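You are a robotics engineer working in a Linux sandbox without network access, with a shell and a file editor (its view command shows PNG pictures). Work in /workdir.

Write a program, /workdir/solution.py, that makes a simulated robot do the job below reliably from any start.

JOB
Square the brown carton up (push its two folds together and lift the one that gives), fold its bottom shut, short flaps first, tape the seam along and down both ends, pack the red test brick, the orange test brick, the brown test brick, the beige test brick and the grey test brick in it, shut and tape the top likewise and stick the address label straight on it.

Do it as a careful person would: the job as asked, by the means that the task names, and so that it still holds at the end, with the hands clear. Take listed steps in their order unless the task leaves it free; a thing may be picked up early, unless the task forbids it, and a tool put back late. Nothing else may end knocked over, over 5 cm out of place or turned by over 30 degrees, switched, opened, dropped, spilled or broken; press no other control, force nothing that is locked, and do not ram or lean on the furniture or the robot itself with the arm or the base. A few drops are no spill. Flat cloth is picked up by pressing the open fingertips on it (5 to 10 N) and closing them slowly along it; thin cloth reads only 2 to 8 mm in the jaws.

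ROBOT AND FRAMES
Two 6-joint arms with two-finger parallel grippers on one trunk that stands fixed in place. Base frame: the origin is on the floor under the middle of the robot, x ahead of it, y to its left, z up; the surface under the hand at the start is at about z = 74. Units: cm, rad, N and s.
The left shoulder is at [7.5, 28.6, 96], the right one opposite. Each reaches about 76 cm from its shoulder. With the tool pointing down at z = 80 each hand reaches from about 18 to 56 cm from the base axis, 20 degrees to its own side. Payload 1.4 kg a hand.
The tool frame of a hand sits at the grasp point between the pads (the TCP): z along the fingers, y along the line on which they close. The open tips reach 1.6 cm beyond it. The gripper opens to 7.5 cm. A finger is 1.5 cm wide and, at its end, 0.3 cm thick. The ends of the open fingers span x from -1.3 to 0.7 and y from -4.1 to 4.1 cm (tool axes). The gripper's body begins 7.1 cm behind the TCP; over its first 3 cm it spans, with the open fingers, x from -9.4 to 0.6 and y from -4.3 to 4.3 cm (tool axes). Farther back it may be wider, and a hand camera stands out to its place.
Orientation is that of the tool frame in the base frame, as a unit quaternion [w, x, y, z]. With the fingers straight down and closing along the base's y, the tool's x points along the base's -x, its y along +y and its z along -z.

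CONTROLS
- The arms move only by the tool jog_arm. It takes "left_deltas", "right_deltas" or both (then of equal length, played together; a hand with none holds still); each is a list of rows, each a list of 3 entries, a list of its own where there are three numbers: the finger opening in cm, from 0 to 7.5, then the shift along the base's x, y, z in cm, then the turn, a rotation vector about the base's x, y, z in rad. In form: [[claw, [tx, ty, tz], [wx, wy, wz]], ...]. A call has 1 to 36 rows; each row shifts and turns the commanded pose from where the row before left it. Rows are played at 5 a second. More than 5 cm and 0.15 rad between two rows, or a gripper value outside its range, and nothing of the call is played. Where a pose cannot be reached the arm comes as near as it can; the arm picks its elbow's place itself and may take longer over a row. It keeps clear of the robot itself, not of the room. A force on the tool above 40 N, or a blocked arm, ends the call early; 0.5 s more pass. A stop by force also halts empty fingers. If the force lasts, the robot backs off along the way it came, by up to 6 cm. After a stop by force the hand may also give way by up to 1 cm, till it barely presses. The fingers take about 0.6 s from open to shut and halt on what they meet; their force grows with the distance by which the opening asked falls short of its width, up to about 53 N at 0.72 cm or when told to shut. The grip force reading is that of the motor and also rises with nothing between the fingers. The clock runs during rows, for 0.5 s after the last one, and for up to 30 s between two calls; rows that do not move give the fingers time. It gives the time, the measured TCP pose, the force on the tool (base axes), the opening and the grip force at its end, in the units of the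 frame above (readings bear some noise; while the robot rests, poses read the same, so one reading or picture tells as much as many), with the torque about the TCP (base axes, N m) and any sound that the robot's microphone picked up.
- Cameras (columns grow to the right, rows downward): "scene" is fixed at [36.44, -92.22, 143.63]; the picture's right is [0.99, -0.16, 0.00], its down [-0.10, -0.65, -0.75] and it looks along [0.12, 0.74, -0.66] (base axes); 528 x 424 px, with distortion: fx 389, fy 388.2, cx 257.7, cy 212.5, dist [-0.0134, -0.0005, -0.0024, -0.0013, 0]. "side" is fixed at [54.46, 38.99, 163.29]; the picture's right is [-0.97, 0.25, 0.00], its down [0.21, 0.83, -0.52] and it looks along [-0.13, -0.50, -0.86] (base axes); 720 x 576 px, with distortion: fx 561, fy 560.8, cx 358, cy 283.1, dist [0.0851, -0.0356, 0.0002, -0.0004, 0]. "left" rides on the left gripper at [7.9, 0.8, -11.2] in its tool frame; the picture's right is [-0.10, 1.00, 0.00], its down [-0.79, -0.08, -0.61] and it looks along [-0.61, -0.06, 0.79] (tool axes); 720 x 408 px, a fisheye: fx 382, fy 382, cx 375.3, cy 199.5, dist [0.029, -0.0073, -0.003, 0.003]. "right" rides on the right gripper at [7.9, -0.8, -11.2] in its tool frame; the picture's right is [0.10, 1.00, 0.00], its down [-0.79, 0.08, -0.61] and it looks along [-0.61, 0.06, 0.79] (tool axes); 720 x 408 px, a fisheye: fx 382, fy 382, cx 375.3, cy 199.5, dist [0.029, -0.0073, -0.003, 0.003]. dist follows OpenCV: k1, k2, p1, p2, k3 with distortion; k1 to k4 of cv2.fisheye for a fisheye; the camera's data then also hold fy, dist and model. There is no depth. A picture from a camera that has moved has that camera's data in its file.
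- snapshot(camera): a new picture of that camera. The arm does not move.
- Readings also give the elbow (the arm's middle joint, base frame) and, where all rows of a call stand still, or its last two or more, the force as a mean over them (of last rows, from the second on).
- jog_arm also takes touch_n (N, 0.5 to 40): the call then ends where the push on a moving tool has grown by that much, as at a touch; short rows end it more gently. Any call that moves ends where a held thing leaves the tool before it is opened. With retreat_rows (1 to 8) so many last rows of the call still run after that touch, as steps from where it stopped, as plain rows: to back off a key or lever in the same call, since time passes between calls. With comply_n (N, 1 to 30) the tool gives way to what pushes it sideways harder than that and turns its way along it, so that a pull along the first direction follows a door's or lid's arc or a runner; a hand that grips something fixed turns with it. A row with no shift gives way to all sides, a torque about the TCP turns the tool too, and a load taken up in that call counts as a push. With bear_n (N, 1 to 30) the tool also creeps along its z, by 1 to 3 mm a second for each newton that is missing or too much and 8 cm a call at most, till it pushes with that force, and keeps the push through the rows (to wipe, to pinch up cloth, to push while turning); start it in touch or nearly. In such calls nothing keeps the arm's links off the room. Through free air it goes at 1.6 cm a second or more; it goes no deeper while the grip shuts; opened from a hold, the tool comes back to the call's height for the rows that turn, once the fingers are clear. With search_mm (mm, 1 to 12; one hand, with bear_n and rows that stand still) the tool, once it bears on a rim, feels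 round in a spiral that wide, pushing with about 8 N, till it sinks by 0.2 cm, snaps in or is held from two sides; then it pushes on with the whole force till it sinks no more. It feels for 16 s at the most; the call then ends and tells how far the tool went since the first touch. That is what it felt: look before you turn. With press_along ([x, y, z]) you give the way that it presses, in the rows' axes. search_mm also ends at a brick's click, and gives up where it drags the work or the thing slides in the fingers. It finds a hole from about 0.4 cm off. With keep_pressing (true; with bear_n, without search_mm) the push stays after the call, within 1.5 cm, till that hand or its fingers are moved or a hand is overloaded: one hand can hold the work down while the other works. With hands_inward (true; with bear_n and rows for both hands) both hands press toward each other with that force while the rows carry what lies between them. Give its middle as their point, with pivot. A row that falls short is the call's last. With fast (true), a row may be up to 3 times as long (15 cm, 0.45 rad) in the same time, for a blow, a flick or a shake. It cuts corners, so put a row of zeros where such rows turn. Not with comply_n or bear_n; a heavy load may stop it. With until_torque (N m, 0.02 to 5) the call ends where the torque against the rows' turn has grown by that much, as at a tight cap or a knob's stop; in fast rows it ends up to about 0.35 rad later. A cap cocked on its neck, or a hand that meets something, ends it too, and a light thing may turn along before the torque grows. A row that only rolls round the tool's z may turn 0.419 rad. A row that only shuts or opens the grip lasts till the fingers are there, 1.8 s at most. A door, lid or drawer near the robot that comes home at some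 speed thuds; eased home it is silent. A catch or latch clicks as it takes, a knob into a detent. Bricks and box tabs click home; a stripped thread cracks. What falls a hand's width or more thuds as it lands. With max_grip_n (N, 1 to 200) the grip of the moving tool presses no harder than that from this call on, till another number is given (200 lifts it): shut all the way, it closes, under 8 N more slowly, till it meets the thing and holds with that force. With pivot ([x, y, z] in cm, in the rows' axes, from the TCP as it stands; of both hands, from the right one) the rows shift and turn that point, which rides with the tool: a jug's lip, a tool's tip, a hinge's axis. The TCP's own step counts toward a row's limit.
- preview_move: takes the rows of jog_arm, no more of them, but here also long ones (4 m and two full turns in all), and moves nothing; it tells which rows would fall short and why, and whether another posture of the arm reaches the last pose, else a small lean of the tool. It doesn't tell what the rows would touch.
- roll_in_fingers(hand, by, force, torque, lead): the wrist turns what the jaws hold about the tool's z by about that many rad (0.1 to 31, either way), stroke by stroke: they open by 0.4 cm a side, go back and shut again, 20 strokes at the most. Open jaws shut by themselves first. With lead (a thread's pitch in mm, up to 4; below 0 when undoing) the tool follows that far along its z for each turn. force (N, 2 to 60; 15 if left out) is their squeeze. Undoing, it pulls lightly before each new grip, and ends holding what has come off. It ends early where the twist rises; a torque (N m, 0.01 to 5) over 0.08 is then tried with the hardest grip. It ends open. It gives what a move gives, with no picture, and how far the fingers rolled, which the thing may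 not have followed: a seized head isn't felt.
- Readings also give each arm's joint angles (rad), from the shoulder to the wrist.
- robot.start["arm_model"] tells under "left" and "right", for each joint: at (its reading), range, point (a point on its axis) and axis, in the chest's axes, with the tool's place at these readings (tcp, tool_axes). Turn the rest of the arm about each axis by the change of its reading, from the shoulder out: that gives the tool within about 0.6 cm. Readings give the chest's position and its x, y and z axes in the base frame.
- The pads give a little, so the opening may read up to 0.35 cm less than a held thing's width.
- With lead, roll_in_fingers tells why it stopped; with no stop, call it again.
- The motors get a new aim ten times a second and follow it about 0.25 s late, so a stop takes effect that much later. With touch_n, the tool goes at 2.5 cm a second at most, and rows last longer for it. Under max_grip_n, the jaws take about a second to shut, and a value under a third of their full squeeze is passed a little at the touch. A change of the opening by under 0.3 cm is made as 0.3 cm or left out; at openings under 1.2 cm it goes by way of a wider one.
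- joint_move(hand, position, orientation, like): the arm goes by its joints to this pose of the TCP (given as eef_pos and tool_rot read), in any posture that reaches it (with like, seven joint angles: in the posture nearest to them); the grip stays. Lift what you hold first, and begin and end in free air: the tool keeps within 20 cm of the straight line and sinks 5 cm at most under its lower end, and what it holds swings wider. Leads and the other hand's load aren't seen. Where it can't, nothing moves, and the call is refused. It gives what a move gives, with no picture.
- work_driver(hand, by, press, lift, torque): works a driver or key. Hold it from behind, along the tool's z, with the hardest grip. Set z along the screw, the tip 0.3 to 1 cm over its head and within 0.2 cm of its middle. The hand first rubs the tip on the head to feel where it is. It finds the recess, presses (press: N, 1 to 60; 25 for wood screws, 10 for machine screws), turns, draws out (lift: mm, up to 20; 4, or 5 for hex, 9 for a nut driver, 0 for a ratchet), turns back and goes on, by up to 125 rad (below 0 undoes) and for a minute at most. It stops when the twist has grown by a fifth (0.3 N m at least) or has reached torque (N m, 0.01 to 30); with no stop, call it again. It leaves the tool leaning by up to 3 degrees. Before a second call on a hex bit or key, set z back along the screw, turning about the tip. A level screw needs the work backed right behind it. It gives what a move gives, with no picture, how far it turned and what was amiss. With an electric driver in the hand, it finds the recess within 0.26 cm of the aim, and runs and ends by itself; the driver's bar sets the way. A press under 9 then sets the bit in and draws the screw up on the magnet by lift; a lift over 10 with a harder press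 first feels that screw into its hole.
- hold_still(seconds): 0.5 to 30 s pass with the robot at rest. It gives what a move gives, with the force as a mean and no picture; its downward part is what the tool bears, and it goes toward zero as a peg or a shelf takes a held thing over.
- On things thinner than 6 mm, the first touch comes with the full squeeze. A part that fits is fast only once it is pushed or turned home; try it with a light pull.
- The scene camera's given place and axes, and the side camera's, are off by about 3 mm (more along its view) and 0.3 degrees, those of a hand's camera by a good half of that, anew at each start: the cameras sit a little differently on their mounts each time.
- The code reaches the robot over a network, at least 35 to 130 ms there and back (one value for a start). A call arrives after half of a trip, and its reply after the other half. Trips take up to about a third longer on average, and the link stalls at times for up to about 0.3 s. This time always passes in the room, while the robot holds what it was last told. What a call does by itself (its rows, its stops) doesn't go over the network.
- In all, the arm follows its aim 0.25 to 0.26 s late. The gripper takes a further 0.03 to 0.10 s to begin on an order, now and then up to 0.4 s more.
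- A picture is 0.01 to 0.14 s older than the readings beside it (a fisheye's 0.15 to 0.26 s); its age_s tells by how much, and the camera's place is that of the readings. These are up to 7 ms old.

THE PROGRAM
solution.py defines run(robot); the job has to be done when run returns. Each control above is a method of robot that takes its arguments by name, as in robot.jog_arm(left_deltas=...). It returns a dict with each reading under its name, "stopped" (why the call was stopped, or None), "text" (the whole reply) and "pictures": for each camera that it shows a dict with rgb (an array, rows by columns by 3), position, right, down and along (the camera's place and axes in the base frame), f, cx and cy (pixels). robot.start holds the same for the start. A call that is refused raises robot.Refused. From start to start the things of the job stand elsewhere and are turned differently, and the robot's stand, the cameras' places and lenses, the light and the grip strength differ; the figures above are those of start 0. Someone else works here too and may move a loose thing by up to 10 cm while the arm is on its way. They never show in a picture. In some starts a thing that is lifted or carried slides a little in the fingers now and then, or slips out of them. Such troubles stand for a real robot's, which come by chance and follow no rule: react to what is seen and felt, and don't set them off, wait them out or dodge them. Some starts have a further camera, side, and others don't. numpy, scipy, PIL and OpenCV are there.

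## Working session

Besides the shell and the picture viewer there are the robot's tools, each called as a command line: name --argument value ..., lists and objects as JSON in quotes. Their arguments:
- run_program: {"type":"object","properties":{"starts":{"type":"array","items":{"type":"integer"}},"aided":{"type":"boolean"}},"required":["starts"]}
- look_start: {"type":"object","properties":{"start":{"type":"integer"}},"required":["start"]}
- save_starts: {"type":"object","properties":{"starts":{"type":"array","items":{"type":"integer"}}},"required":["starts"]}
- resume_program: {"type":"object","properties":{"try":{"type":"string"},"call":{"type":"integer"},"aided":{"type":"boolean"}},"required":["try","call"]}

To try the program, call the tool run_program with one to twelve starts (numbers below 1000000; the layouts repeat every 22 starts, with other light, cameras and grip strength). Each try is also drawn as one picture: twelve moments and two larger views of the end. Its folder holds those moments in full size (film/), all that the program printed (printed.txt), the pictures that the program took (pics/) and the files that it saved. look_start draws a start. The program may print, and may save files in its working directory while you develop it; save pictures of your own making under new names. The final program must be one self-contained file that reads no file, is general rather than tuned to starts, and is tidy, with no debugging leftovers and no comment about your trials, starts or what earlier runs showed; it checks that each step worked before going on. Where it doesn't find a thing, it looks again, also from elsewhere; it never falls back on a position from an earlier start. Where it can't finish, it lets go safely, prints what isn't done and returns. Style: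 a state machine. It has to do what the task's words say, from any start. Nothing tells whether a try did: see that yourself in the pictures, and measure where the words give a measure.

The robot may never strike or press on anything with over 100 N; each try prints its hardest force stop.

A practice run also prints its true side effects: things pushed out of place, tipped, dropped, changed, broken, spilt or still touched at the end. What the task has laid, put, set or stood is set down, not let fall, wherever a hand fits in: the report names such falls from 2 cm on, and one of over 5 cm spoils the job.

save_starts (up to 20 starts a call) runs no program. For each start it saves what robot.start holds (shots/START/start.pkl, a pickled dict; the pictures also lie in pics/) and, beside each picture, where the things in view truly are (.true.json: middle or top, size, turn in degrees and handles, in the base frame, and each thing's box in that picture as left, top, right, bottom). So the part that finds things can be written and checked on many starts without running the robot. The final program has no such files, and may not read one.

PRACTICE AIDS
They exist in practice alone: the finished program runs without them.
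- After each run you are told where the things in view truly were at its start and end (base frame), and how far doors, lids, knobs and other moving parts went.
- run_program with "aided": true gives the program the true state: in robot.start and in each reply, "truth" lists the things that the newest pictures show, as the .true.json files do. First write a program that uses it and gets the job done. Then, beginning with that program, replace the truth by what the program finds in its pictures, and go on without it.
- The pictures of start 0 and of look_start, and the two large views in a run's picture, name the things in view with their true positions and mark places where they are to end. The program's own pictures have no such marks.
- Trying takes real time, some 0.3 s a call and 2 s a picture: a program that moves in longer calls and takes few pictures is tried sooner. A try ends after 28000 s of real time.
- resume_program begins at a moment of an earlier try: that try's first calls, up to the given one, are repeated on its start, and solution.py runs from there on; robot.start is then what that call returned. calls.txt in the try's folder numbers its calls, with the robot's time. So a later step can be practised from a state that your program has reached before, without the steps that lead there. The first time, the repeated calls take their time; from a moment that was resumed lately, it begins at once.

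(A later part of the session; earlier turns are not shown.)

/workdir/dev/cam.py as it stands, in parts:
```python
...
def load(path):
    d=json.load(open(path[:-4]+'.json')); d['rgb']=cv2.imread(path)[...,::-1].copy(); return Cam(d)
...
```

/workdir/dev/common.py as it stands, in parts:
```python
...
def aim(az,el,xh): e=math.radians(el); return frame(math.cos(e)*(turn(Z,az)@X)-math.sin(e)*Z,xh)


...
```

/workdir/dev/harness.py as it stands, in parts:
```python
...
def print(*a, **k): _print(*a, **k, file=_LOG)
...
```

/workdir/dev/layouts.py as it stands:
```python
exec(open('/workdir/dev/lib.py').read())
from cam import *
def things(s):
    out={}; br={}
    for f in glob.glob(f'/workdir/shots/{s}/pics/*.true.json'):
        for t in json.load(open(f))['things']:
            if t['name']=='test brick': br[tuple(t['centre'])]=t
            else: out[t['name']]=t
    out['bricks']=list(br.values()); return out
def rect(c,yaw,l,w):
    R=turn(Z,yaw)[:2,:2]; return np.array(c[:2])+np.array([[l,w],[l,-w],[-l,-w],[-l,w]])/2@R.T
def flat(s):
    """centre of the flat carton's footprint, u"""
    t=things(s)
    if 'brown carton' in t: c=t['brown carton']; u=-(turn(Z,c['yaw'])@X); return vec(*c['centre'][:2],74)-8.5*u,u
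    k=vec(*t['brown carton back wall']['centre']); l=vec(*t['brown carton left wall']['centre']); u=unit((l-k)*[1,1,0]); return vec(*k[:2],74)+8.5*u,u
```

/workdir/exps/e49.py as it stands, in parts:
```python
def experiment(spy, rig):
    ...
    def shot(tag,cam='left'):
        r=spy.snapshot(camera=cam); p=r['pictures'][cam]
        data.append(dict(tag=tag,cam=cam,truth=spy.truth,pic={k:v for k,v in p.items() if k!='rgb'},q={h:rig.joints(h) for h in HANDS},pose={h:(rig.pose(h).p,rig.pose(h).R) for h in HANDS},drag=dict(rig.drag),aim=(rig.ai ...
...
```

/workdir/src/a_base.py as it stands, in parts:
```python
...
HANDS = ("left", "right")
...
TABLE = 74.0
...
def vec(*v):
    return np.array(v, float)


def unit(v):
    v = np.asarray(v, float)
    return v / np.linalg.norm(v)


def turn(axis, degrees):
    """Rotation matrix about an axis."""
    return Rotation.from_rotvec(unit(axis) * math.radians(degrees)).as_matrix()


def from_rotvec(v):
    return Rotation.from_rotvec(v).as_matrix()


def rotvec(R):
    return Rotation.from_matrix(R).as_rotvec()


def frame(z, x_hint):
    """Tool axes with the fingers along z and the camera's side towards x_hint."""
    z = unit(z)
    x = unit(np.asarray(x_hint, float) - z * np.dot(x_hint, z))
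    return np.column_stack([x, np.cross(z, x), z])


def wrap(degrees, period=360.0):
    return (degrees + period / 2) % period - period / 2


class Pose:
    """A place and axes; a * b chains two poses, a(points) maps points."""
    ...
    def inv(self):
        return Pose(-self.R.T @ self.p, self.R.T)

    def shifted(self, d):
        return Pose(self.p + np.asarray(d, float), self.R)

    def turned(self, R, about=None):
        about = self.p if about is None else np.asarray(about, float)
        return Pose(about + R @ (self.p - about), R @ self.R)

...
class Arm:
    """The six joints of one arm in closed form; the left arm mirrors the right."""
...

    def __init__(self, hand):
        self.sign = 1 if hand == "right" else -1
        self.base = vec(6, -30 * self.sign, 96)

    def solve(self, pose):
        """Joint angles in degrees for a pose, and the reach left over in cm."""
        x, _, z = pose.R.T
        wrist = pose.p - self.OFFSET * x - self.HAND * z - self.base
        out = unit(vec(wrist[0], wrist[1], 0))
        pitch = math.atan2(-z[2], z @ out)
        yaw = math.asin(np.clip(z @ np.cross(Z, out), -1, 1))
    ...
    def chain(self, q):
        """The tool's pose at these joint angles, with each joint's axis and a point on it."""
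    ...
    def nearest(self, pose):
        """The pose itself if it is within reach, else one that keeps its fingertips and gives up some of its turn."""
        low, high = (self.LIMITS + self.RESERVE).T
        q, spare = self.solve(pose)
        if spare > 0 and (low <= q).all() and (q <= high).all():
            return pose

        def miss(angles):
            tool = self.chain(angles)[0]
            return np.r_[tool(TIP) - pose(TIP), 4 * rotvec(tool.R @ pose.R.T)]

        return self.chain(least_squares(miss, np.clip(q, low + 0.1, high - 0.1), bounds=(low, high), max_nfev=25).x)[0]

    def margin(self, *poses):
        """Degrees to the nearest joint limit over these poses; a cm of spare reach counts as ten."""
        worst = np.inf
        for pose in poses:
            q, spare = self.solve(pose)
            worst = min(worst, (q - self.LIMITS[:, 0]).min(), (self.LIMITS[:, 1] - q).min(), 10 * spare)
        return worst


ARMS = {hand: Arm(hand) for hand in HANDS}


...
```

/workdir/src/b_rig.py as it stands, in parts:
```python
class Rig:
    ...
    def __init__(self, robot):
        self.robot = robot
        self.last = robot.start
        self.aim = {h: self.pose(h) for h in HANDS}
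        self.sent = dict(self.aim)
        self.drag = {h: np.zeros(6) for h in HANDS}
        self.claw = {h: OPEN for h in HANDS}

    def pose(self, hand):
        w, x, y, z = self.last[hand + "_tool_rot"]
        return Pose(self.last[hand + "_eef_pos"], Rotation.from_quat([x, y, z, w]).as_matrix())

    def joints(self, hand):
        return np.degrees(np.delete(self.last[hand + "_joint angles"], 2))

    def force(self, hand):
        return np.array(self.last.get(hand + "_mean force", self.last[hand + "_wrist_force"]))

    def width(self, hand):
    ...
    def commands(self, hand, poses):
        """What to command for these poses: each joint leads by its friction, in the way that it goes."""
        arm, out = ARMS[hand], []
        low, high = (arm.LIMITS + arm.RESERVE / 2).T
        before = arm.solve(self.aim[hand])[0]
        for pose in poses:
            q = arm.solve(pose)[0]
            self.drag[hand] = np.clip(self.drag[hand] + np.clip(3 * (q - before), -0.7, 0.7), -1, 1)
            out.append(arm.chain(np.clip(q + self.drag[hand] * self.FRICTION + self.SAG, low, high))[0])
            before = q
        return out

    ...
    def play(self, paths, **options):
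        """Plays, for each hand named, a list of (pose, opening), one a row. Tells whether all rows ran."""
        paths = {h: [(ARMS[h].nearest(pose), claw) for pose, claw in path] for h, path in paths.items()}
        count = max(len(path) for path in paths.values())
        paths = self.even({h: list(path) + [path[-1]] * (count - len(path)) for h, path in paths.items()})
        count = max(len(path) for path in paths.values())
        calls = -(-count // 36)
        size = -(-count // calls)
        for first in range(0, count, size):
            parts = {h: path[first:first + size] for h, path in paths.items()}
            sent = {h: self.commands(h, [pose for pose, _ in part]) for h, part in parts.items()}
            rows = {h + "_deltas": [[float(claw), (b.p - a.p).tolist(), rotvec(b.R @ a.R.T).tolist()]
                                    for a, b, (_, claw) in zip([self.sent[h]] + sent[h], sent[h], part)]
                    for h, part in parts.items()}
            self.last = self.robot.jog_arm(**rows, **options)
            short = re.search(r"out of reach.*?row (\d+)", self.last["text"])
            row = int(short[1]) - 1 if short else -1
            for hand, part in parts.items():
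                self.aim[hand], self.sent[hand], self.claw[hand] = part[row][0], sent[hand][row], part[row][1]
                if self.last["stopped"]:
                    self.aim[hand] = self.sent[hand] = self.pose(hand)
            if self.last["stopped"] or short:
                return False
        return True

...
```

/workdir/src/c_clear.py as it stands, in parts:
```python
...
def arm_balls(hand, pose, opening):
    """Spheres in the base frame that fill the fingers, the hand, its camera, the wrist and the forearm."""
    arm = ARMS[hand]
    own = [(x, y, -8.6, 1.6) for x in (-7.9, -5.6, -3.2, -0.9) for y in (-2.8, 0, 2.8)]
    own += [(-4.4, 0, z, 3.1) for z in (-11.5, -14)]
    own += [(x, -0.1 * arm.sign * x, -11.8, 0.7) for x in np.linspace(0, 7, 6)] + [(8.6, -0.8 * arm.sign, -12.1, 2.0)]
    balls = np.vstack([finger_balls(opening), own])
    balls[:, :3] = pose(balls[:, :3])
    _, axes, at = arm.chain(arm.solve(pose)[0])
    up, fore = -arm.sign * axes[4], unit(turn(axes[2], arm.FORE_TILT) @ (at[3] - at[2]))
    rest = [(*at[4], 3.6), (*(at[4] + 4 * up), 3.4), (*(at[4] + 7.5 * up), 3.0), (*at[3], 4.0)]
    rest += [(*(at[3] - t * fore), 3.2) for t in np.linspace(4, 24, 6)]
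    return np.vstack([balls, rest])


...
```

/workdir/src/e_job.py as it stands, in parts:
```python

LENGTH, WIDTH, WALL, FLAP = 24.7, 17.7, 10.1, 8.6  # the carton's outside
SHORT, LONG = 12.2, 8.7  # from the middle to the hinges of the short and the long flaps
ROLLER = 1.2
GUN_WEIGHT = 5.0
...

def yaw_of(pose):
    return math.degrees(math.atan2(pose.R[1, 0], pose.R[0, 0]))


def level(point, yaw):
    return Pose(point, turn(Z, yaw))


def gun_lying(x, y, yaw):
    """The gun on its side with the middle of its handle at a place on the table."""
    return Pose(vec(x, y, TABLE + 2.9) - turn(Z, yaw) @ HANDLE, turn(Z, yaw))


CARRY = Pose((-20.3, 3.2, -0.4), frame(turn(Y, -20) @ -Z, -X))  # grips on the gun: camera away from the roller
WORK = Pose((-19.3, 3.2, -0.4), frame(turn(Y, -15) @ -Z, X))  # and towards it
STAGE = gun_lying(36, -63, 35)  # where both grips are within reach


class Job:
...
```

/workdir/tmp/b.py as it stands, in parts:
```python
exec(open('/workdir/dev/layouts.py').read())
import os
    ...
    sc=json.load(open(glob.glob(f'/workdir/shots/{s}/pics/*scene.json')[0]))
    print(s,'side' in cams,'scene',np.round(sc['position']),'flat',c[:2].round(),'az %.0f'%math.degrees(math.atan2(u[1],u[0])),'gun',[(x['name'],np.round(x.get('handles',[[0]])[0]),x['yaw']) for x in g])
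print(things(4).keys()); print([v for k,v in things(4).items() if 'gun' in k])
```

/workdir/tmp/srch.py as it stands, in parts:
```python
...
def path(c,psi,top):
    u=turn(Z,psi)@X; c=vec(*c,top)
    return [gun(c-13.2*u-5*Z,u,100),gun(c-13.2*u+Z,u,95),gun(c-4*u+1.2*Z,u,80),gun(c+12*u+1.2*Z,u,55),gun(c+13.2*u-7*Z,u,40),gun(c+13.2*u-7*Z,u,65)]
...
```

View /workdir/tmp/s.png

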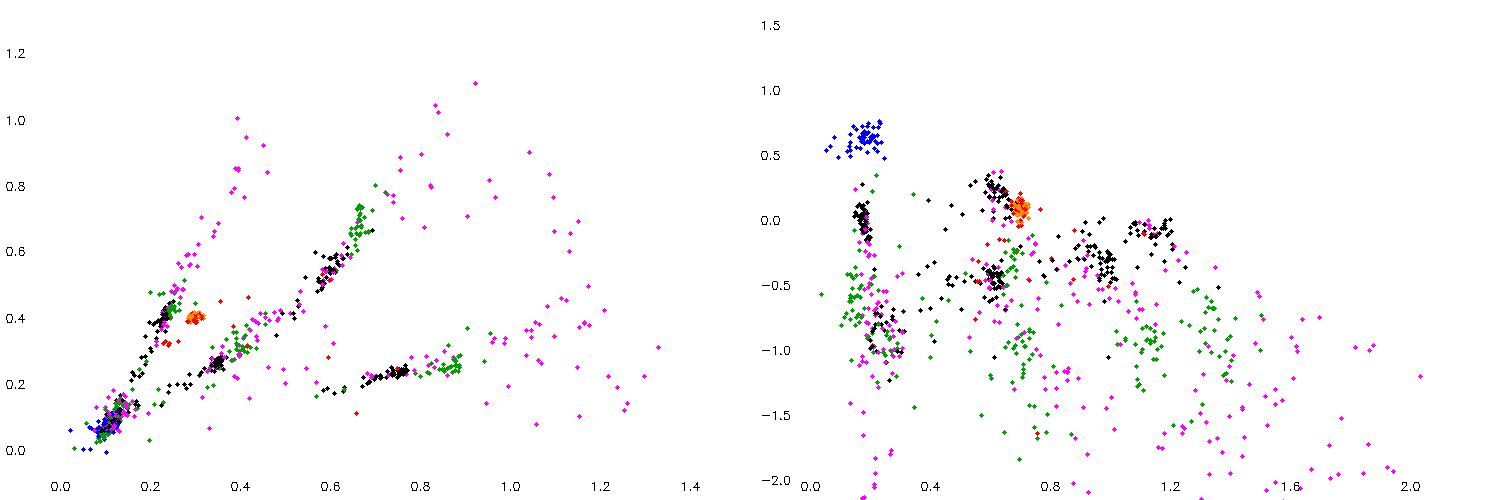

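```bash
cd /workdir; cp -r src tmp/src_ctx5; python3 - <<'E'
s=open('src/a_base.py').read()
s=s.replace('''def turn(axis, degrees):
    """Rotation matrix about an axis."""
    return Rotation.from_rotvec(unit(axis) * math.radians(degrees)).as_matrix()


def from_rotvec(v):
    return Rotation.from_rotvec(v).as_matrix()


def rotvec(R):
    return Rotation.from_matrix(R).as_rotvec()
''','''def from_rotvec(v):
    return cv2.Rodrigues(np.array(v, float))[0]


def rotvec(R):
    return Rotation.from_matrix(R).as_rotvec()


def turn(axis, degrees):
    """Rotation matrix about an axis."""
    return from_rotvec(unit(axis) * math.radians(degrees))
''')
s=s.replace('''        self.sign = 1 if hand == "right" else -1
        self.base = vec(6, -30 * self.sign, 96)
''','''        self.sign = 1 if hand == "right" else -1
        self.calibrate(error)

    def calibrate(self, error):
        """error holds the degrees by which each joint stands beyond its reading, then the shift of the shoulder."""
        self.offsets = np.array(error[:6], float)
        self.base = vec(6, -30 * self.sign, 96) + error[6:9]
        self.limits = self.LIMITS + self.offsets[:, None]
''')
s=s.replace("def __init__(self, hand):\n        self.sign","def __init__(self, hand, error=np.zeros(9)):\n        self.sign")
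s=s.replace("(self.LIMITS + self.RESERVE).T","(self.limits + self.RESERVE).T").replace("self.LIMITS[:, 0]","self.limits[:, 0]").replace("self.LIMITS[:, 1]","self.limits[:, 1]")
s=s.replace('''ARMS = {hand: Arm(hand) for hand in HANDS}
''','''ARMS = {hand: Arm(hand) for hand in HANDS}  # as they truly are, once calibrated
NOMINAL = {hand: Arm(hand) for hand in HANDS}  # as the robot takes them to be
''')
s+='''

def level(point, yaw):
    return Pose(point, turn(Z, yaw))


def yaw_of(pose):
    return math.degrees(math.atan2(pose.R[1, 0], pose.R[0, 0]))


def nudge(step):
    """A small pose from a shift in cm and a rotation vector in degrees."""
    return Pose(step[:3], from_rotvec(np.radians(step[3:6])))
'''
open('src/a_base.py','w').write(s)

s=open('src/b_rig.py').read()
s=s.replace('''        self.aim = {h: self.pose(h) for h in HANDS}
        self.sent = dict(self.aim)
''','''        self.aim = {h: self.pose(h) for h in HANDS}
        self.sent = {h: self.reading(h) for h in HANDS}
''')
s=s.replace('''    def pose(self, hand):
        w, x, y, z''','''    def reading(self, hand):
        w, x, y, z''')
s=s.replace('''    def force(self, hand):''','''    def pose(self, hand):
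        return ARMS[hand].chain(self.joints(hand) + ARMS[hand].offsets)[0]

    def calibrate(self, hand, error):
        arm = ARMS[hand]
        motors = arm.solve(self.aim[hand])[0] - arm.offsets
        arm.calibrate(error)
        self.aim[hand] = arm.chain(motors + arm.offsets)[0]

    def force(self, hand):''')
s=s.replace('''            out.append(arm.chain(np.clip(q + self.drag[hand] * self.FRICTION + self.SAG, low, high))[0])''','''            motors = q - arm.offsets + self.drag[hand] * self.FRICTION + self.SAG
            out.append(NOMINAL[hand].chain(np.clip(motors, low, high))[0])''')
s=s.replace("self.aim[hand] = self.sent[hand] = self.pose(hand)","self.aim[hand], self.sent[hand] = self.pose(hand), self.reading(hand)")
open('src/b_rig.py','w').write(s)

s=open('src/c_clear.py').read()
s=s.replace('''    rest += [(*(at[3] - t * fore), 3.2) for t in np.linspace(4, 24, 6)]
''','''    rest += [(*(at[3] - t * fore), 3.2) for t in np.linspace(4, 24, 6)]
    rest += [(*(at[1] + t * (at[2] - at[1])), 4.2) for t in np.linspace(0, 1, 7)]
''')
open('src/c_clear.py','w').write(s)

s=open('src/e_job.py').read()
a=s.index('def yaw_of'); b=s.index('def gun_lying')
s=s[:a]+s[b:]
a=s.index('LENGTH, WIDTH'); b=s.index('ROLLER = ')
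s=s[:a]+s[b:]
open('src/e_job.py','w').write(s)
E
cat > src/c_shapes.py <<'E'


# Colours as the logarithms of red over green and green over blue, lit and shaded, with the range of the
# logarithm of brightness. All are taken relative to the table, which cancels the light and the camera's cast.
COLOURS = {
    "card": ((0.29, 0.39), (0.36, 0.50), (-1.0, 0.6)),
    "red": ((0.70, 0.22), (0.95, 0.29), (-1.4, 0.1)),
    "orange": ((0.58, 0.52), (0.69, 0.74), (-1.2, 0.3)),
    "brown": ((0.33, 0.25), (0.45, 0.35), (-1.4, -0.1)),
    "beige": ((0.22, 0.39), (0.26, 0.48), (-0.7, 0.6)),
    "grey": ((0.11, 0.09), (0.10, 0.07), (-0.9, 0.3)),
    "white": ((0.06, 0.04), (0.14, 0.12), (0.35, 1.2)),
    "plastic": ((0.75, 0.05), (1.25, 0.25), (-1.0, 0.5)),
    "tape": ((0.38, 0.55), (0.62, 1.00), (-1.0, 0.5)),
    "hole": (None, None, (-9, -0.8)),
}


def likeness(features, colour):
    """From 0 to 1: how well pixels (brightness and two colour ratios) match a colour."""
    lit, shaded, (dark, bright) = COLOURS[colour]
    miss = (np.maximum(dark - features[..., 0], 0) + np.maximum(features[..., 0] - bright, 0)) ** 2 / 0.2 ** 2
    if lit:
        span, off = np.float32(shaded) - np.float32(lit), features[..., 1:] - np.float32(lit)
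        off = off - np.clip(off @ span / (span @ span), 0, 1)[..., None] * span
        miss = miss + (off ** 2).sum(-1) / (0.045 + 0.1 * math.hypot(*lit)) ** 2
    return np.exp(-0.5 * miss ** 1.5)


class Prism:
    """A convex outline, counter-clockwise in the x-y plane, drawn out along z; it keeps points along its edges."""

    def __init__(self, outline, low, high, colour, spacing=0.8):
        outline = np.array(outline, float)
        n = len(outline)
        sides = np.roll(outline, -1, 0) - outline
        normals = np.array([unit((dy, -dx, 0)) for dx, dy in sides])
        self.normals = np.vstack([normals, -Z, Z])
        self.offsets = np.r_[(normals[:, :2] * outline).sum(1), -low, high]
        self.corners = np.array([(*p, z) for z in (low, high) for p in outline])
        self.colour = colour
        edges = [(i + k * n, (i + 1) % n + k * n, i, n + k) for i in range(n) for k in (0, 1)]
        edges += [(i, i + n, i, (i - 1) % n) for i in range(n) if high - low > spacing]
        marks = []
        for a, b, *faces in edges:
            a, b = self.corners[a], self.corners[b]
            count = max(1, round(np.linalg.norm(b - a) / spacing))
            marks += [(*(a + (k + 0.5) / count * (b - a)), *unit(b - a), *faces) for k in range(count)]
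        marks = np.array(marks)
        self.points, self.ways, self.faces = marks[:, :3], marks[:, 3:6], marks[:, 6:].astype(int)

    def contour(self, eye):
        """The edge points on the outline as seen from a place, and the way out across it at each."""
        front = (self.normals @ eye > self.offsets)[self.faces]
        keep = front[:, 0] != front[:, 1]
        points = self.points[keep]
        out = np.cross(self.ways[keep], points - eye)
        out *= np.sign((out * self.normals[self.faces[keep]].sum(1)).sum(1))[:, None]
        return points, out / np.maximum(np.linalg.norm(out, axis=1), 1e-9)[:, None]

    def hit(self, eye, points):
        """At what fraction of the way from the eye to each point the ray enters; infinite where it misses."""
        rates = (points - eye) @ self.normals.T
        at = (self.offsets - self.normals @ eye) / np.where(np.abs(rates) < 1e-9, 1e-9, rates)
        enter, leave = np.where(rates < 0, at, 0).max(1), np.where(rates < 0, np.inf, at).min(1)
        return np.where(enter < leave, enter, np.inf)


def slab(xs, ys, zs, colour, spacing=0.8):
    return Prism([(xs[0], ys[0]), (xs[1], ys[0]), (xs[1], ys[1]), (xs[0], ys[1])], *zs, colour, spacing)


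def disc(x, y, radius, zs, colour, sides=24):
    angles = np.linspace(0, 2 * np.pi, sides, endpoint=False)
    return Prism(np.c_[x + radius * np.cos(angles), y + radius * np.sin(angles)], *zs, colour, 1.5)


# The carton's frame lies in the middle of its upper opening: x across the seam and away from the robot, y along it.
LENGTH, WIDTH, WALL, FLAP, BOARD = 24.7, 17.7, 10.1, 8.6, 0.35
SHORT, LONG = 12.2, 8.7  # from the middle to the hinges of the short and the long flaps
SKIN = (-BOARD / 2, BOARD / 2)
WALLS = (slab(SKIN, (-12.2, 12.2), (-WALL, 0), "card", 1.0), slab(SKIN, (-8.7, 8.7), (0.3 - WALL, -0.3), "card", 1.0))
FLAPS = (slab(SKIN, (-11.9, 11.9), (0, FLAP), "card", 1.0), slab(SKIN, (-8.2, 8.2), (0, FLAP), "card", 1.0))
SPREAD, SHUT = (0, 0, 0, 0), (90, 90, 90, 90)


def carton(pose, upper, lower, angle=90):
    """The carton's panels; its flaps' angles go far, left, near, right, and angle is that between its walls."""
    across = 17 * (turn(Z, angle) @ -Y)
    near_left, near_right = vec(-8.5, 12, 0), vec(-8.5, -12, 0)
    corners = (near_right + across, near_left + across, near_left, near_right)
    parts = []
    for i in range(4):
        a, b = corners[i], corners[(i + 1) % 4]
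        out = unit(np.cross(b - a, Z))
        wall = pose * Pose((a + b) / 2 + BOARD / 2 * out, frame(Z, out))
        sunk = BOARD * (i % 2)
        parts += [(wall, WALLS[i % 2]), (wall * Pose(-sunk * Z, turn(Y, -upper[i])), FLAPS[i % 2]),
                  (wall * Pose((sunk - WALL) * Z, turn(Y, 180 + lower[i])), FLAPS[i % 2])]
    return parts


LYING = Pose((-WALL / 2, 0, WIDTH / 2), turn(Y, -90))  # the carton's frame above the middle of the wall it lies on

BRICK = vec(9.0, 4.2, 3.2)
BRICK_COLOURS = ("red", "orange", "brown", "beige", "grey")
BRICK_BODIES = {c: slab(*np.outer(BRICK, (-0.5, 0.5)), c, 0.6) for c in BRICK_COLOURS}
BRICK_HOLES = [disc(x, 0, 0.7, (1.58, 1.62), "hole", 10) for x in (-2.6, 0, 2.6)]


def brick(pose, colour):
    return [(pose, part) for part in (BRICK_BODIES[colour], *BRICK_HOLES)]


# The gun's frame lies in its roller: x from the handle towards the roller, y towards the roll.
ROLLER, HANDLE, BALANCE = 1.2, vec(-23.3, 3.2, 0), vec(-12, 5, 0)
GUN = [slab((-29.3, -17.3), (2.0, 4.4), (-1.6, 1.6), "plastic"), disc(-10.5, 6.1, 5.3, (-2.4, 2.4), "tape"),
       disc(-10.5, 6.1, 3.6, (2.4, 2.7), "plastic")]

LABEL = slab((-3.8, 3.8), (-5.7, 5.7), (-0.02, 0.02), "white")
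LABEL_HEIGHT = 7.5
E
cat > src/d_eyes.py <<'E'


class Thing:
    """Something in the pictures: shape(numbers) lists its prisms with their poses, and x, y and yaw come first."""

    def __init__(self, shape, numbers, spread=()):
        self.shape, self.numbers = shape, np.array(numbers, float)
        self.spread = np.r_[np.tile((10, 10, 30), len(numbers) > len(spread)), spread]
        self.expected = self.numbers.copy()
        self.seen = self.matched = 0

    def parts(self):
        return self.shape(self.numbers)

    def sure(self, count, share=0.55):
        """Whether enough of its outline was in view and lay where the fit has it."""
        return self.matched >= count and self.matched >= share * self.seen


class Shot:
    """A picture in terms of brightness and colour ratios, with the camera that took it and what the arms hide."""

    def __init__(self, name, picture, rig):
        self.name, self.picture = name, picture
        self.given = Pose(picture["position"], np.column_stack([picture[k] for k in ("right", "down", "along")]))
        self.joints = {h: rig.joints(h) for h in HANDS}
        self.widths = {h: rig.width(h) for h in HANDS}
        self.wobble = np.zeros(6)
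        logs = np.log(cv2.GaussianBlur(np.float32(picture["rgb"]), (0, 0), 0.7) + 8)
        self.features = np.dstack([logs.mean(2), logs[..., 0] - logs[..., 1], logs[..., 1] - logs[..., 2]])
        self.pose = self.free = None
        self.maps = {}

    def place(self, error, wobble):
        """Where the camera truly was, given its calibration and this picture's own small error."""
        pose = self.given
        if self.name in HANDS:
            arm, joints = Arm(self.name, error[6:]), self.joints[self.name]
            pose = arm.chain(joints + arm.offsets)[0] * NOMINAL[self.name].chain(joints)[0].inv() * pose
        return pose * nudge(error[:6] + wobble)

    def project(self, points):
        local = (np.asarray(points, np.float32) - np.float32(self.pose.p)) @ np.float32(self.pose.R)
        x, y, z = np.moveaxis(local, -1, 0)
        lens = self.picture
        k = [float(v) for v in lens.get("dist", np.zeros(5))]
        if lens.get("model") == "fisheye":
            r = np.hypot(x, y) + 1e-9
            t = np.minimum(np.arctan2(r, z), 1.5)
            s = t * t
            gain = t * (1 + s * (k[0] + s * (k[1] + s * (k[2] + s * k[3])))) / r
            x, y = x * gain, y * gain
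        else:
            z = np.maximum(z, 0.9 * np.hypot(x, y) + 1e-6)
            x, y = x / z, y / z
            s = x * x + y * y
            gain = 1 + s * (k[0] + s * (k[1] + s * k[4]))
            x, y = (x * gain + 2 * k[2] * x * y + k[3] * (s + 2 * x * x), y * gain + k[2] * (s + 2 * y * y) + 2 * k[3] * x * y)
        return np.stack([lens["f"] * x + lens["cx"], lens.get("fy", lens["f"]) * y + lens["cy"]], -1).astype(np.float32)

    def scale(self, points):
        """Pixels per cm at these points."""
        return self.picture["f"] / np.linalg.norm(np.asarray(points) - self.pose.p, axis=-1)

    @staticmethod
    def sample(image, pixels):
        """The image at a grid of pixels; zero outside it."""
        return cv2.remap(image, np.float32(pixels), None, cv2.INTER_LINEAR)

    def mask_arms(self):
        free = np.ones(self.features.shape[:2], np.float32)
        for hand, arm in ARMS.items():
            balls = arm_balls(hand, arm.chain(self.joints[hand] + arm.offsets)[0], self.widths[hand])
            own = hand == self.name
            balls = balls[self.pose.inv()(balls[:, :3])[:, 2] > (2 if own else 0)]
            radii = (balls[:, 3] + (0.35 if own else 1.0)) * self.scale(balls[:, :3])
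            for (u, v), radius in zip(self.project(balls[:, :3]), radii):
                cv2.circle(free, (int(u), int(v)), int(radius), 0, -1)
        free[:2], free[-2:], free[:, :2], free[:, -2:] = 0, 0, 0, 0
        self.free = free

    def table_colour(self):
        spots = self.project(np.dstack([*np.mgrid[34:70:1.5, -70:40:1.5], np.full((24, 74), TABLE)]))
        values = self.sample(self.features, spots)[self.sample(self.free, spots) > 0.99]
        warmth = values[:, 1] + values[:, 2]
        return np.median(values[warmth < np.quantile(warmth, 0.35)], 0)

    def like(self, colour):
        if colour not in self.maps:
            self.maps[colour] = np.float32(likeness(self.features, colour))
        return self.maps[colour]

    def outline(self, parts, others=()):
        """For each prism, the points in view at which its colour ends: its index, points in its frame, ways out."""
        eye = self.pose.p
        found = [prism.contour(pose.inv()(eye)) for pose, prism in parts]
        owner = np.concatenate([np.full(len(points), i) for i, (points, _) in enumerate(found)])
        local = np.vstack([points for points, _ in found])
        points = np.vstack([pose(points) for (pose, _), (points, _) in zip(parts, found)])
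        out = np.vstack([out @ pose.R.T for (pose, _), (_, out) in zip(parts, found)])
        colours = np.array([prism.colour for _, prism in parts])[owner]
        near = 1 - 0.4 / np.linalg.norm(points - eye, axis=1)
        keep = np.ones(len(points), bool)
        for i, (pose, prism) in enumerate([*parts, *others]):
            back = pose.inv()
            beside = prism.hit(back(eye), back(points + 0.25 * out))
            keep &= np.where((colours == prism.colour) & (i < len(parts)), np.isinf(beside), beside > near) | (owner == i)
            keep &= (prism.hit(back(eye), back(points)) > near) | (owner == i) | (colours == "hole")
        return owner[keep], local[keep], points[keep], out[keep]

    def edges(self, parts, others, reach):
        """Looks across the outline, within reach cm, for the step from each prism's colour to another.

        Gives the points (prism's index, own frame), the normals in the picture, the offsets found and their weights."""
        owner, local, points, out = self.outline(parts, others)
        pixels = self.project(points)
        normals = self.project(points + 0.2 * out) - pixels
        normals /= np.maximum(np.linalg.norm(normals, axis=1), 1e-6)[:, None]
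        keep = self.sample(self.free, pixels[None])[0] > 0.99 if len(pixels) else np.zeros(0, bool)
        owner, local, points, pixels, normals = (a[keep] for a in (owner, local, points, pixels, normals))
        if not len(owner):
            return None
        span = np.maximum(reach * self.scale(points), 2.0)
        steps = np.arange(-math.ceil(span.max()) - 3, math.ceil(span.max()) + 3.1, 0.5)
        lines = pixels[:, None] + steps[:, None] * normals[:, None]
        profile, free = self.sample(self.features, lines), self.sample(self.free, lines) > 0.99
        like = np.zeros(free.shape)
        for i in np.unique(owner):
            like[owner == i] = likeness(profile[owner == i], parts[i][1].colour)
        change = np.linalg.norm((profile[:, 7:-3] - profile[:, 3:-7]) * (0.5, 1, 1), axis=2)
        inside, outside = np.maximum(like[:, :-10], like[:, 2:-8]), like[:, 10:]
        quality = np.sqrt(np.minimum(change, 1) * inside * (1 - 0.85 * outside)) * free[:, :-10] * free[:, 10:]
        peaks = change >= np.maximum(np.roll(change, 1, 1), np.roll(change, -1, 1))
        best = (quality * peaks * np.exp(-0.5 * (steps[5:-5] / span[:, None]) ** 2))[:, 1:-1].argmax(1) + 1
        rows = np.arange(len(best))
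        before, at, after = (change[rows, best + k] for k in (-1, 0, 1))
        offsets = steps[5:-5][best] + np.clip(0.25 * (before - after) / (before - 2 * at + after - 1e-6), -0.5, 0.5)
        return owner, local, normals, offsets, np.clip((quality[rows, best] - 0.12) / 0.15, 0, 1)

    def probes(self, parts, depth, others=()):
        """Pairs of points just within and just outside the outline, by colour."""
        owner, _, points, out = self.outline(parts, others)
        colours = np.array([prism.colour for _, prism in parts])[owner]
        depths = np.where(colours == "hole", 0.6, depth)[:, None]
        return {c: ((points - depths * out)[colours == c], (points + depths * out)[colours == c]) for c in set(colours)}

    def agreement(self, probes, shifts):
        """How well the probes match the picture, for each of many shifts of them."""
        total = np.zeros(len(shifts))
        for colour, pair in probes.items():
            inner, outer = (self.project(np.float32(p[::2]) + np.float32(shifts)[:, None]) for p in pair)
            free = self.sample(self.free, inner) * self.sample(self.free, outer)
            total += (free * (self.sample(self.like(colour), inner) - self.sample(self.like(colour), outer) - 0.2)).sum(1)
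        return total


class Eyes:
    """Takes pictures, finds things in them, and calibrates the cameras and the arms' joints against each other."""

    FIXED = vec(0.25, 0.25, 0.4, 0.25, 0.25, 0.25)  # how far off a camera may sit, in cm and degrees
    RIDING = np.r_[0.15, 0.15, 0.2, 0.15, 0.15, 0.15, 1, 1, 1, 5, 3, 3, 2.5, 2.5, 2.5]  # then the joints and the shoulder
    WOBBLE = vec(0.15, 0.15, 0.15, 0.25, 0.25, 0.25)

    def __init__(self, robot, rig):
        self.robot, self.rig = robot, rig
        self.fixed = [name for name in robot.start["pictures"] if name not in HANDS]
        self.errors = {name: np.zeros(15 if name in HANDS else 6) for name in (*self.fixed, *HANDS)}
        self.tints = {}

    def shoot(self, *names):
        return [self.develop(name, self.robot.snapshot(camera=name)["pictures"][name]) for name in names]

    def develop(self, name, picture):
        shot = Shot(name, picture, self.rig)
        shot.pose = shot.place(self.errors[name], shot.wobble)
        shot.mask_arms()
        if name not in self.tints:
            self.tints[name] = shot.table_colour()
        shot.features -= self.tints[name]
        return shot

    def search(self, thing, shots, reach, spin, step=1.0, others=()):
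        """Moves a thing to where its outline matches best on a grid of places and turns. Gives the score."""
        along = np.arange(-reach, reach + 1e-6, step)
        shifts = np.array([(x, y, 0) for x in along for y in along])
        size = np.ptp(np.vstack([pose(prism.corners) for pose, prism in thing.parts()]), axis=0).max()
        best = (-np.inf,)
        for yaw in np.linspace(-spin, spin, 2 * math.ceil(math.radians(spin) * size / 2 / step / 1.3) + 1):
            numbers = thing.numbers.copy()
            numbers[2] += yaw
            parts = thing.shape(numbers)
            scores = sum(shot.agreement(shot.probes(parts, 0.3 + step / 2, others), shifts) for shot in shots)
            numbers[:2] += shifts[scores.argmax(), :2]
            if scores.max() > best[0]:
                best = (scores.max(), numbers)
        thing.numbers = best[1]
        return best[0]

    def fit(self, things, shots, reaches=(1.2, 0.8, 0.5, 0.3, 0.3), calibrate=(), loose=1.0, others=(), moving=True):
        """Adjusts things, each picture's own error and the cameras named till the outlines lie on the edges seen."""
        blocks = [(t.numbers, t.expected, t.spread if moving else t.spread * 1e-4) for t in things]
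        blocks += [(s.wobble, 0, self.WOBBLE * loose * (1 if s.name in HANDS else 0.3)) for s in shots]
        blocks += [(self.errors[name], 0, self.RIDING if name in HANDS else self.FIXED) for name in calibrate]
        ends = np.cumsum([len(block[0]) for block in blocks])
        slots = [slice(end - len(block[0]), end) for end, block in zip(ends, blocks)]
        for reach in reaches:
            shapes = [[t.shape(t.numbers + d) for d in 0.05 * np.eye(len(t.numbers) + 1, len(t.numbers), -1)] for t in things]
            rows, offsets, weights, sigmas, whose = [], [], [], [], []
            for j, shot in enumerate(shots):
                error = self.errors[shot.name]
                shot.pose = shot.place(error, shot.wobble)
                cameras = [(slots[len(things) + j], [shot.pose * nudge(d) for d in 0.05 * np.eye(6)])]
                if shot.name in calibrate:
                    cameras += [(slots[len(things) + len(shots) + calibrate.index(shot.name)],
                                 [shot.place(error + d, shot.wobble) for d in 0.05 * np.eye(len(error))])]
                for i, variants in enumerate(shapes):
                    rest = [part for k, v in enumerate(shapes) if k != i for part in v[0]]
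                    found = shot.edges(variants[0], [*rest, *others], reach)
                    if found is None:
                        continue
                    owner, local, normals, offset, weight = found
                    points, *moved = (np.einsum("nij,nj->ni", np.array([pose.R for pose, _ in parts])[owner], local)
                                      + np.array([pose.p for pose, _ in parts])[owner] for parts in variants)
                    pixels = shot.project(points)
                    slope = np.stack([((shot.project(points + 0.1 * d) - pixels) * normals).sum(1) / 0.1 for d in np.eye(3)], 1)
                    row = np.zeros((len(points), ends[-1]))
                    for slot, places in [(slots[i], moved)] + [(s, [(shot.pose * p.inv())(points) for p in poses]) for s, poses in cameras]:
                        row[:, slot] = np.stack([((place - points) * slope).sum(1) / 0.05 for place in places], 1)
                    rows.append(row)
                    offsets.append(offset)
                    weights.append(weight)
                    sigmas.append(np.hypot(0.6, 0.1 * shot.scale(points)))
                    whose.append(np.full(len(points), i))
            for thing in things:
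                thing.seen = thing.matched = 0
            if not rows:
                return
            rows, (offsets, weights, sigmas, whose) = np.vstack(rows), map(np.concatenate, (offsets, weights, sigmas, whose))
            prior = 1 / np.concatenate([block[2] for block in blocks]) ** 2
            pull = np.concatenate([block[1] - block[0] for block in blocks])
            step = np.zeros(ends[-1])
            for slack in (1 + 3 * reach, 1 + 2 * reach, 1 + reach, 1.3):
                w = weights / sigmas ** 2 / (1 + ((offsets - rows @ step) / sigmas / slack) ** 2) ** 2
                step = np.linalg.solve(rows.T @ (rows * w[:, None]) + np.diag(prior), rows.T @ (w * offsets) + prior * pull)
            for (values, _, _), slot in zip(blocks, slots):
                values += step[slot]
            good = (weights > 0.3) & (np.abs(offsets - rows @ step) < 2.2 * sigmas)
            for i, thing in enumerate(things):
                thing.seen, thing.matched = int((whose == i).sum()), int(good[whose == i].sum())
        for shot in shots:
            shot.pose = shot.place(self.errors[shot.name], shot.wobble)

    def spots(self, colour, shots, region, height, size, count):
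        """The likeliest places of a patch of colour, about size cm wide, at a height over a region of the table."""
        grid = np.mgrid[region[0]:region[1]:0.5, region[2]:region[3]:0.5]
        points = np.dstack([*grid, np.full(grid.shape[1:], height)])
        free = [shot.sample(shot.free, shot.project(points)) for shot in shots]
        votes = sum(f * shot.sample(shot.like(colour), shot.project(points)) for f, shot in zip(free, shots)) / (sum(free) + 0.3)
        votes = cv2.GaussianBlur(votes, (0, 0), size * 0.7) - 0.6 * cv2.GaussianBlur(votes, (0, 0), size * 2.5)
        peaks = np.argwhere((votes == cv2.dilate(votes, np.ones((7, 7)))) & (votes > 0.06))
        return [points[i, j, :2] for i, j in sorted(peaks, key=lambda p: -votes[p[0], p[1]])[:count]]

    def best(self, candidates, shots, reach, spin, step=1.0, others=()):
        """Of several guesses at a thing, the one that the pictures bear out best, fitted to them."""
        if not candidates:
            return None
        thing = max(candidates, key=lambda t: self.search(t, shots, reach, spin, step, others))
        thing.expected[:3] = thing.numbers[:3]
        self.fit([thing], shots, others=others)
        return thing

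    def align(self, shot, things):
        """Finds where a hand's camera, not yet calibrated, stood towards things whose places are known."""
        parts = [part for thing in things for part in thing.parts()]
        ahead = self.rig.pose(shot.name).p
        along = np.arange(-6, 6.1, 0.75)
        shifts = np.array([(x, y, 0) for x in along for y in along])
        start, best = shot.pose, (-np.inf,)
        centre = np.r_[(start.p + start.R[:, 2] * 25)[:2], TABLE]
        for axis, angle, rise in [(Z, a, r) for a in (-5, 0, 5) for r in (-2, 0, 2)]:
            shot.pose = start.turned(turn(axis, angle), centre).shifted(rise * Z)
            scores = shot.agreement(shot.probes(parts, 0.8), shifts)
            if scores.max() > best[0]:
                best = (scores.max(), shot.pose.shifted(-shifts[scores.argmax()]))
        change = shot.place(self.errors[shot.name], np.zeros(6)).inv() * best[1]
        shot.wobble = np.r_[change.p, np.degrees(rotvec(change.R))] 
        self.fit(things, [shot], (2.0, 1.5, 1.2, 0.8, 0.5, 0.3), loose=25, moving=False)
E
cat > dev/vis.py <<'E'
exec(open('/workdir/dev/layouts.py').read())
import time
class FakeRig:
    def __init__(s,q,w): s.q,s.w=q,w
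    def joints(s,h): return np.array(s.q[h],float)
    def width(s,h): return s.w[h]
    def pose(s,h): return ARMS[h].chain(s.joints(h)+ARMS[h].offsets)[0]
class FakeRobot:
    start={'pictures':{'scene':0,'side':0,'left':0,'right':0}}
def picture(path):
    d=json.load(open(path[:-4]+'.json')); d['rgb']=cv2.imread(path)[...,::-1].copy(); return d
def start_eyes(s):
    st=pickle.load(open(f'/workdir/shots/{s}/start.pkl','rb')); rig=FakeRig({h:np.degrees(np.delete(st[h+'_joint angles'],2)) for h in HANDS},{h:7.5 for h in HANDS})
    for a in ARMS.values(): a.calibrate(np.zeros(9))
    e=Eyes(FakeRobot,rig); return e,{n:e.develop(n,st['pictures'][n]) for n in st['pictures']}
def overlay(shot,things,zoom=1,box=None,mask=True):
    im=shot.picture['rgb'][...,::-1].copy()
    if mask: im[shot.free<.5]=im[shot.free<.5]//2+np.uint8([60,0,60])
    x0,y0=0,0
    if box: x0,y0,x1,y1=box; im=im[y0:y1,x0:x1]
    im=cv2.resize(im,None,fx=zoom,fy=zoom,interpolation=cv2.INTER_CUBIC)
    allp=[t.parts() if hasattr(t,'parts') else t for t in things if t is not None]
    for i,parts in enumerate(allp):
        f=shot.edges(parts,[p for k,v in enumerate(allp) if k!=i for p in v],.3)
        if f is None: continue
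        owner,local,n,off,w=f; P=np.array([parts[o][0](l) for o,l in zip(owner,local)]); u=shot.project(P)
        for a,o,ww,sc in zip(u,off,w,shot.scale(P)):
            good=ww>.3 and abs(o)<2.2*math.hypot(.6,.1*sc)
            cv2.circle(im,(int((a[0]-x0+.5)*zoom),int((a[1]-y0+.5)*zoom)),1,(0,255,0) if good else (0,0,255),-1)
    return im
def sheet(ims,cols,path='/workdir/tmp/s.png'):
    h=max(i.shape[0] for i in ims); w=max(i.shape[1] for i in ims); ims=[cv2.copyMakeBorder(i,0,h-i.shape[0],0,w-i.shape[1],0) for i in ims]
    while len(ims)%cols: ims.append(np.zeros_like(ims[0]))
    cv2.imwrite(path,np.vstack([np.hstack(ims[i:i+cols]) for i in range(0,len(ims),cols)]))
def tube_shape(n): return carton(level((n[0],n[1],TABLE),n[2])*LYING,SPREAD,SPREAD,2)
def brick_shape(c): return lambda n: brick(level((n[0],n[1],TABLE+1.6),n[2]),c)
def gun_shape(n): return [(gun_lying(*n),p) for p in GUN]
def label_shape(n): return [(level((n[0],n[1],TABLE+LABEL_HEIGHT),n[2]),LABEL)]
def true_flat(s):
    m,u=flat(s); c=m+8.5*u; return vec(c[0],c[1],math.degrees(math.atan2(u[1],u[0]))-90)
E
cat > tmp/a.py <<'E'
exec(open('/workdir/dev/vis.py').read())
err=[]; ims=[]
for s in range(26):
    t0=time.time(); e,S=start_eyes(s); shots=[S['scene']]; tr=things(s); out=[]
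    c=e.best([Thing(tube_shape,(45,-17,10))],shots,21,32,1.5); d=c.numbers-true_flat(s); out.append('carton %s %d/%d'%(d.round(1),c.matched,c.seen)); found=[c]
    for col in BRICK_COLOURS:
        b=e.best([Thing(brick_shape(col),(*p,0)) for p in e.spots(col,shots,(22,75,-25,50),76.5,4,3)],shots,3,90,.75,c.parts())
        if b is None: out.append(col+' -'); continue
        t=min(tr['bricks'],key=lambda t:np.linalg.norm(b.numbers[:2]-t['centre'][:2])); dd=np.linalg.norm(b.numbers[:2]-t['centre'][:2])
        out.append('%s%s %.1f %.0f %d/%d'%(col[:3],'!' if b.sure(20) else '?',dd,wrap(b.numbers[2]-t['yaw'],180),b.matched,b.seen)); found.append(b)
    print(s,' | '.join(out),'%.1fs'%(time.time()-t0))
    if s in (2,6): ims.append(overlay(S['scene'],found,1.5))
sheet(ims,2)
E
python3 tmp/a.py
```

```text
0 carton [-0.3  0.2 -0.6] 155/157 | red! 0.4 2 84/84 | ora! 0.3 1 82/84 | bro! 0.5 -2 70/75 | bei! 0.4 0 59/79 | gre! 0.4 1 51/81 1.4s
1 carton [ 0.2  0.9 -0.2] 176/178 | red! 0.8 -3 22/24 | ora! 0.7 -0 78/84 | bro? 1.6 72 16/29 | bei! 0.7 0 36/43 | gre! 0.7 1 81/81 1.0s
2 carton [0.  0.6 0.2] 153/157 | red! 0.6 1 80/84 | ora! 0.5 -1 65/68 | bro! 0.5 -1 81/81 | bei! 0.5 -0 36/37 | gre! 0.6 16 22/26 0.8s
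3 carton [-0.4  0.5 -0.5] 186/187 | red! 1.2 0 84/84 | ora! 1.3 0 77/82 | bro! 1.2 -1 83/84 | bei! 1.3 -1 60/75 | gre! 0.9 -1 61/78 0.8s
4 carton [-0.3 -0.5  0.3] 172/174 | red! 0.7 -2 83/84 | ora! 0.6 1 59/84 | bro! 0.7 -1 84/84 | bei! 0.7 1 67/84 | gre! 0.7 1 82/84 0.9s
5 carton [ 0.1  0.3 -0.1] 157/157 | red! 1.3 2 44/50 | ora? 1.5 2 16/33 | bro! 1.2 1 84/84 | bei? 23.3 -71 20/84 | gre! 1.1 1 76/84 0.9s
6 carton [-0.4 -1.2  0.4] 139/140 | red! 1.1 1 84/84 | ora! 1.1 0 84/84 | bro! 1.1 -0 83/84 | bei! 1.1 -0 71/71 | gre! 1.0 0 84/84 0.9s
7 carton [-0.1  0.4 -0. ] 162/185 | red! 0.4 1 77/82 | ora! 0.8 -1 30/31 | bro! 0.5 2 79/79 | bei! 0.7 2 37/43 | gre? 15.4 -56 34/74 0.8s
8 carton [-0.3  0.2 -0. ] 176/177 | red? 0.6 1 9/13 | ora? 2.5 90 6/22 | bro! 0.4 -1 83/84 | bei! 0.3 -0 80/82 | gre! 0.4 1 83/84 0.8s
9 carton [-0.5  0.5  0.2] 184/187 | red! 0.9 1 84/84 | ora! 1.1 1 79/81 | bro! 1.0 -1 84/84 | bei? 1.8 -1 38/72 | gre! 1.1 0 61/75 0.8s
10 carton [-0.2  0.6 -0. ] 162/162 | red! 0.7 -0 82/82 | orange - | bro? 16.9 4 0/4 | bei! 0.7 -1 58/63 | gre! 0.5 -0 59/67 0.7s
11 carton [-0.3 -0.2 -0.6] 174/178 | red! 0.6 0 78/84 | ora! 0.6 1 57/60 | bro! 0.7 0 83/84 | bei! 0.8 1 66/84 | gre! 0.9 -0 69/84 1.3s
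12 carton [-0.8  0.8  0.2] 166/185 | red! 1.3 -1 84/84 | ora! 1.5 1 58/59 | bro! 1.4 -1 82/82 | bei! 1.5 1 46/68 | gre! 1.4 1 36/57 1.2s
13 carton [-0.2  0.1 -0.3] 195/198 | red! 0.4 -1 84/84 | ora! 0.4 0 80/84 | bro! 0.4 0 83/84 | bei! 0.4 -1 66/84 | gre! 0.2 -1 79/84 1.0s
14 carton [ 0.6 -0.5 -0.4] 131/140 | red! 0.5 -0 84/84 | ora! 0.5 -1 83/84 | bro! 0.7 1 84/84 | bei! 0.5 -0 84/84 | gre! 0.4 0 83/84 0.8s
15 carton [-0.6 -0.4  0.6] 172/174 | red! 0.7 -1 74/84 | ora! 0.8 1 64/75 | bro? 4.1 -90 20/41 | bei? 0.9 1 18/50 | gre? 21.0 -2 30/84 1.0s
16 carton [-0.6  0.4  1. ] 173/174 | red! 1.3 -2 84/84 | ora! 1.1 0 80/84 | bro! 1.0 2 81/84 | bei! 1.2 -0 72/84 | gre! 1.1 1 81/84 0.8s
17 carton [-0.2  0.2 -0. ] 165/167 | red! 0.8 -1 75/77 | ora! 0.4 1 83/84 | bro! 0.5 -1 84/84 | bei! 0.7 1 55/78 | gre! 0.6 -1 60/83 0.9s
18 carton [-0.1  0.9 -0.3] 195/200 | red! 1.0 -1 81/82 | ora! 1.1 -1 76/76 | bro! 1.0 -0 80/81 | bei! 1.2 1 30/54 | gre? 0.9 -1 40/75 0.8s
19 carton [-0.2 -0.1  0.2] 170/173 | red! 0.3 -1 55/61 | ora! 0.5 1 84/84 | bro! 0.4 0 83/84 | bei? 16.9 89 26/60 | gre! 0.4 -0 75/84 0.8s
20 carton [-0.5 -0.5 -0.3] 176/177 | red! 0.4 1 84/84 | ora! 0.6 -0 77/84 | bro! 0.7 0 70/82 | bei? 2.8 -88 14/20 | gre! 0.4 1 42/50 0.8s
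21 carton [-0.2  0.  -0. ] 175/175 | red! 0.6 0 78/83 | ora? 3.6 76 22/58 | bro! 0.5 0 84/84 | bei? 24.5 16 23/59 | gre! 0.7 1 73/83 0.8s
22 carton [-0.1 -0.7 -0.5] 174/176 | red! 0.6 -1 84/84 | ora! 0.5 2 60/62 | bro! 0.7 0 60/75 | bei! 0.6 -0 74/83 | gre! 0.7 1 53/67 0.9s
23 carton [-0.   0.7 -0.1] 170/170 | red? 1.7 0 16/20 | ora! 2.2 -1 80/84 | bro! 2.1 -1 58/84 | bei? 14.6 66 23/60 | gre! 1.6 0 80/84 0.8s
24 carton [-0.4  0.8  0.3] 176/178 | red! 0.7 0 84/84 | orange - | bro? 33.8 71 40/84 | bei? 19.4 16 6/31 | gre! 0.7 -0 74/78 0.7s
25 carton [-0.2 -0.1 -0.3] 161/161 | red! 0.1 0 48/55 | orange - | bro! 0.2 -2 30/35 | bei? 18.5 -49 24/60 | gre? 9.8 -18 23/84 0.7s
```

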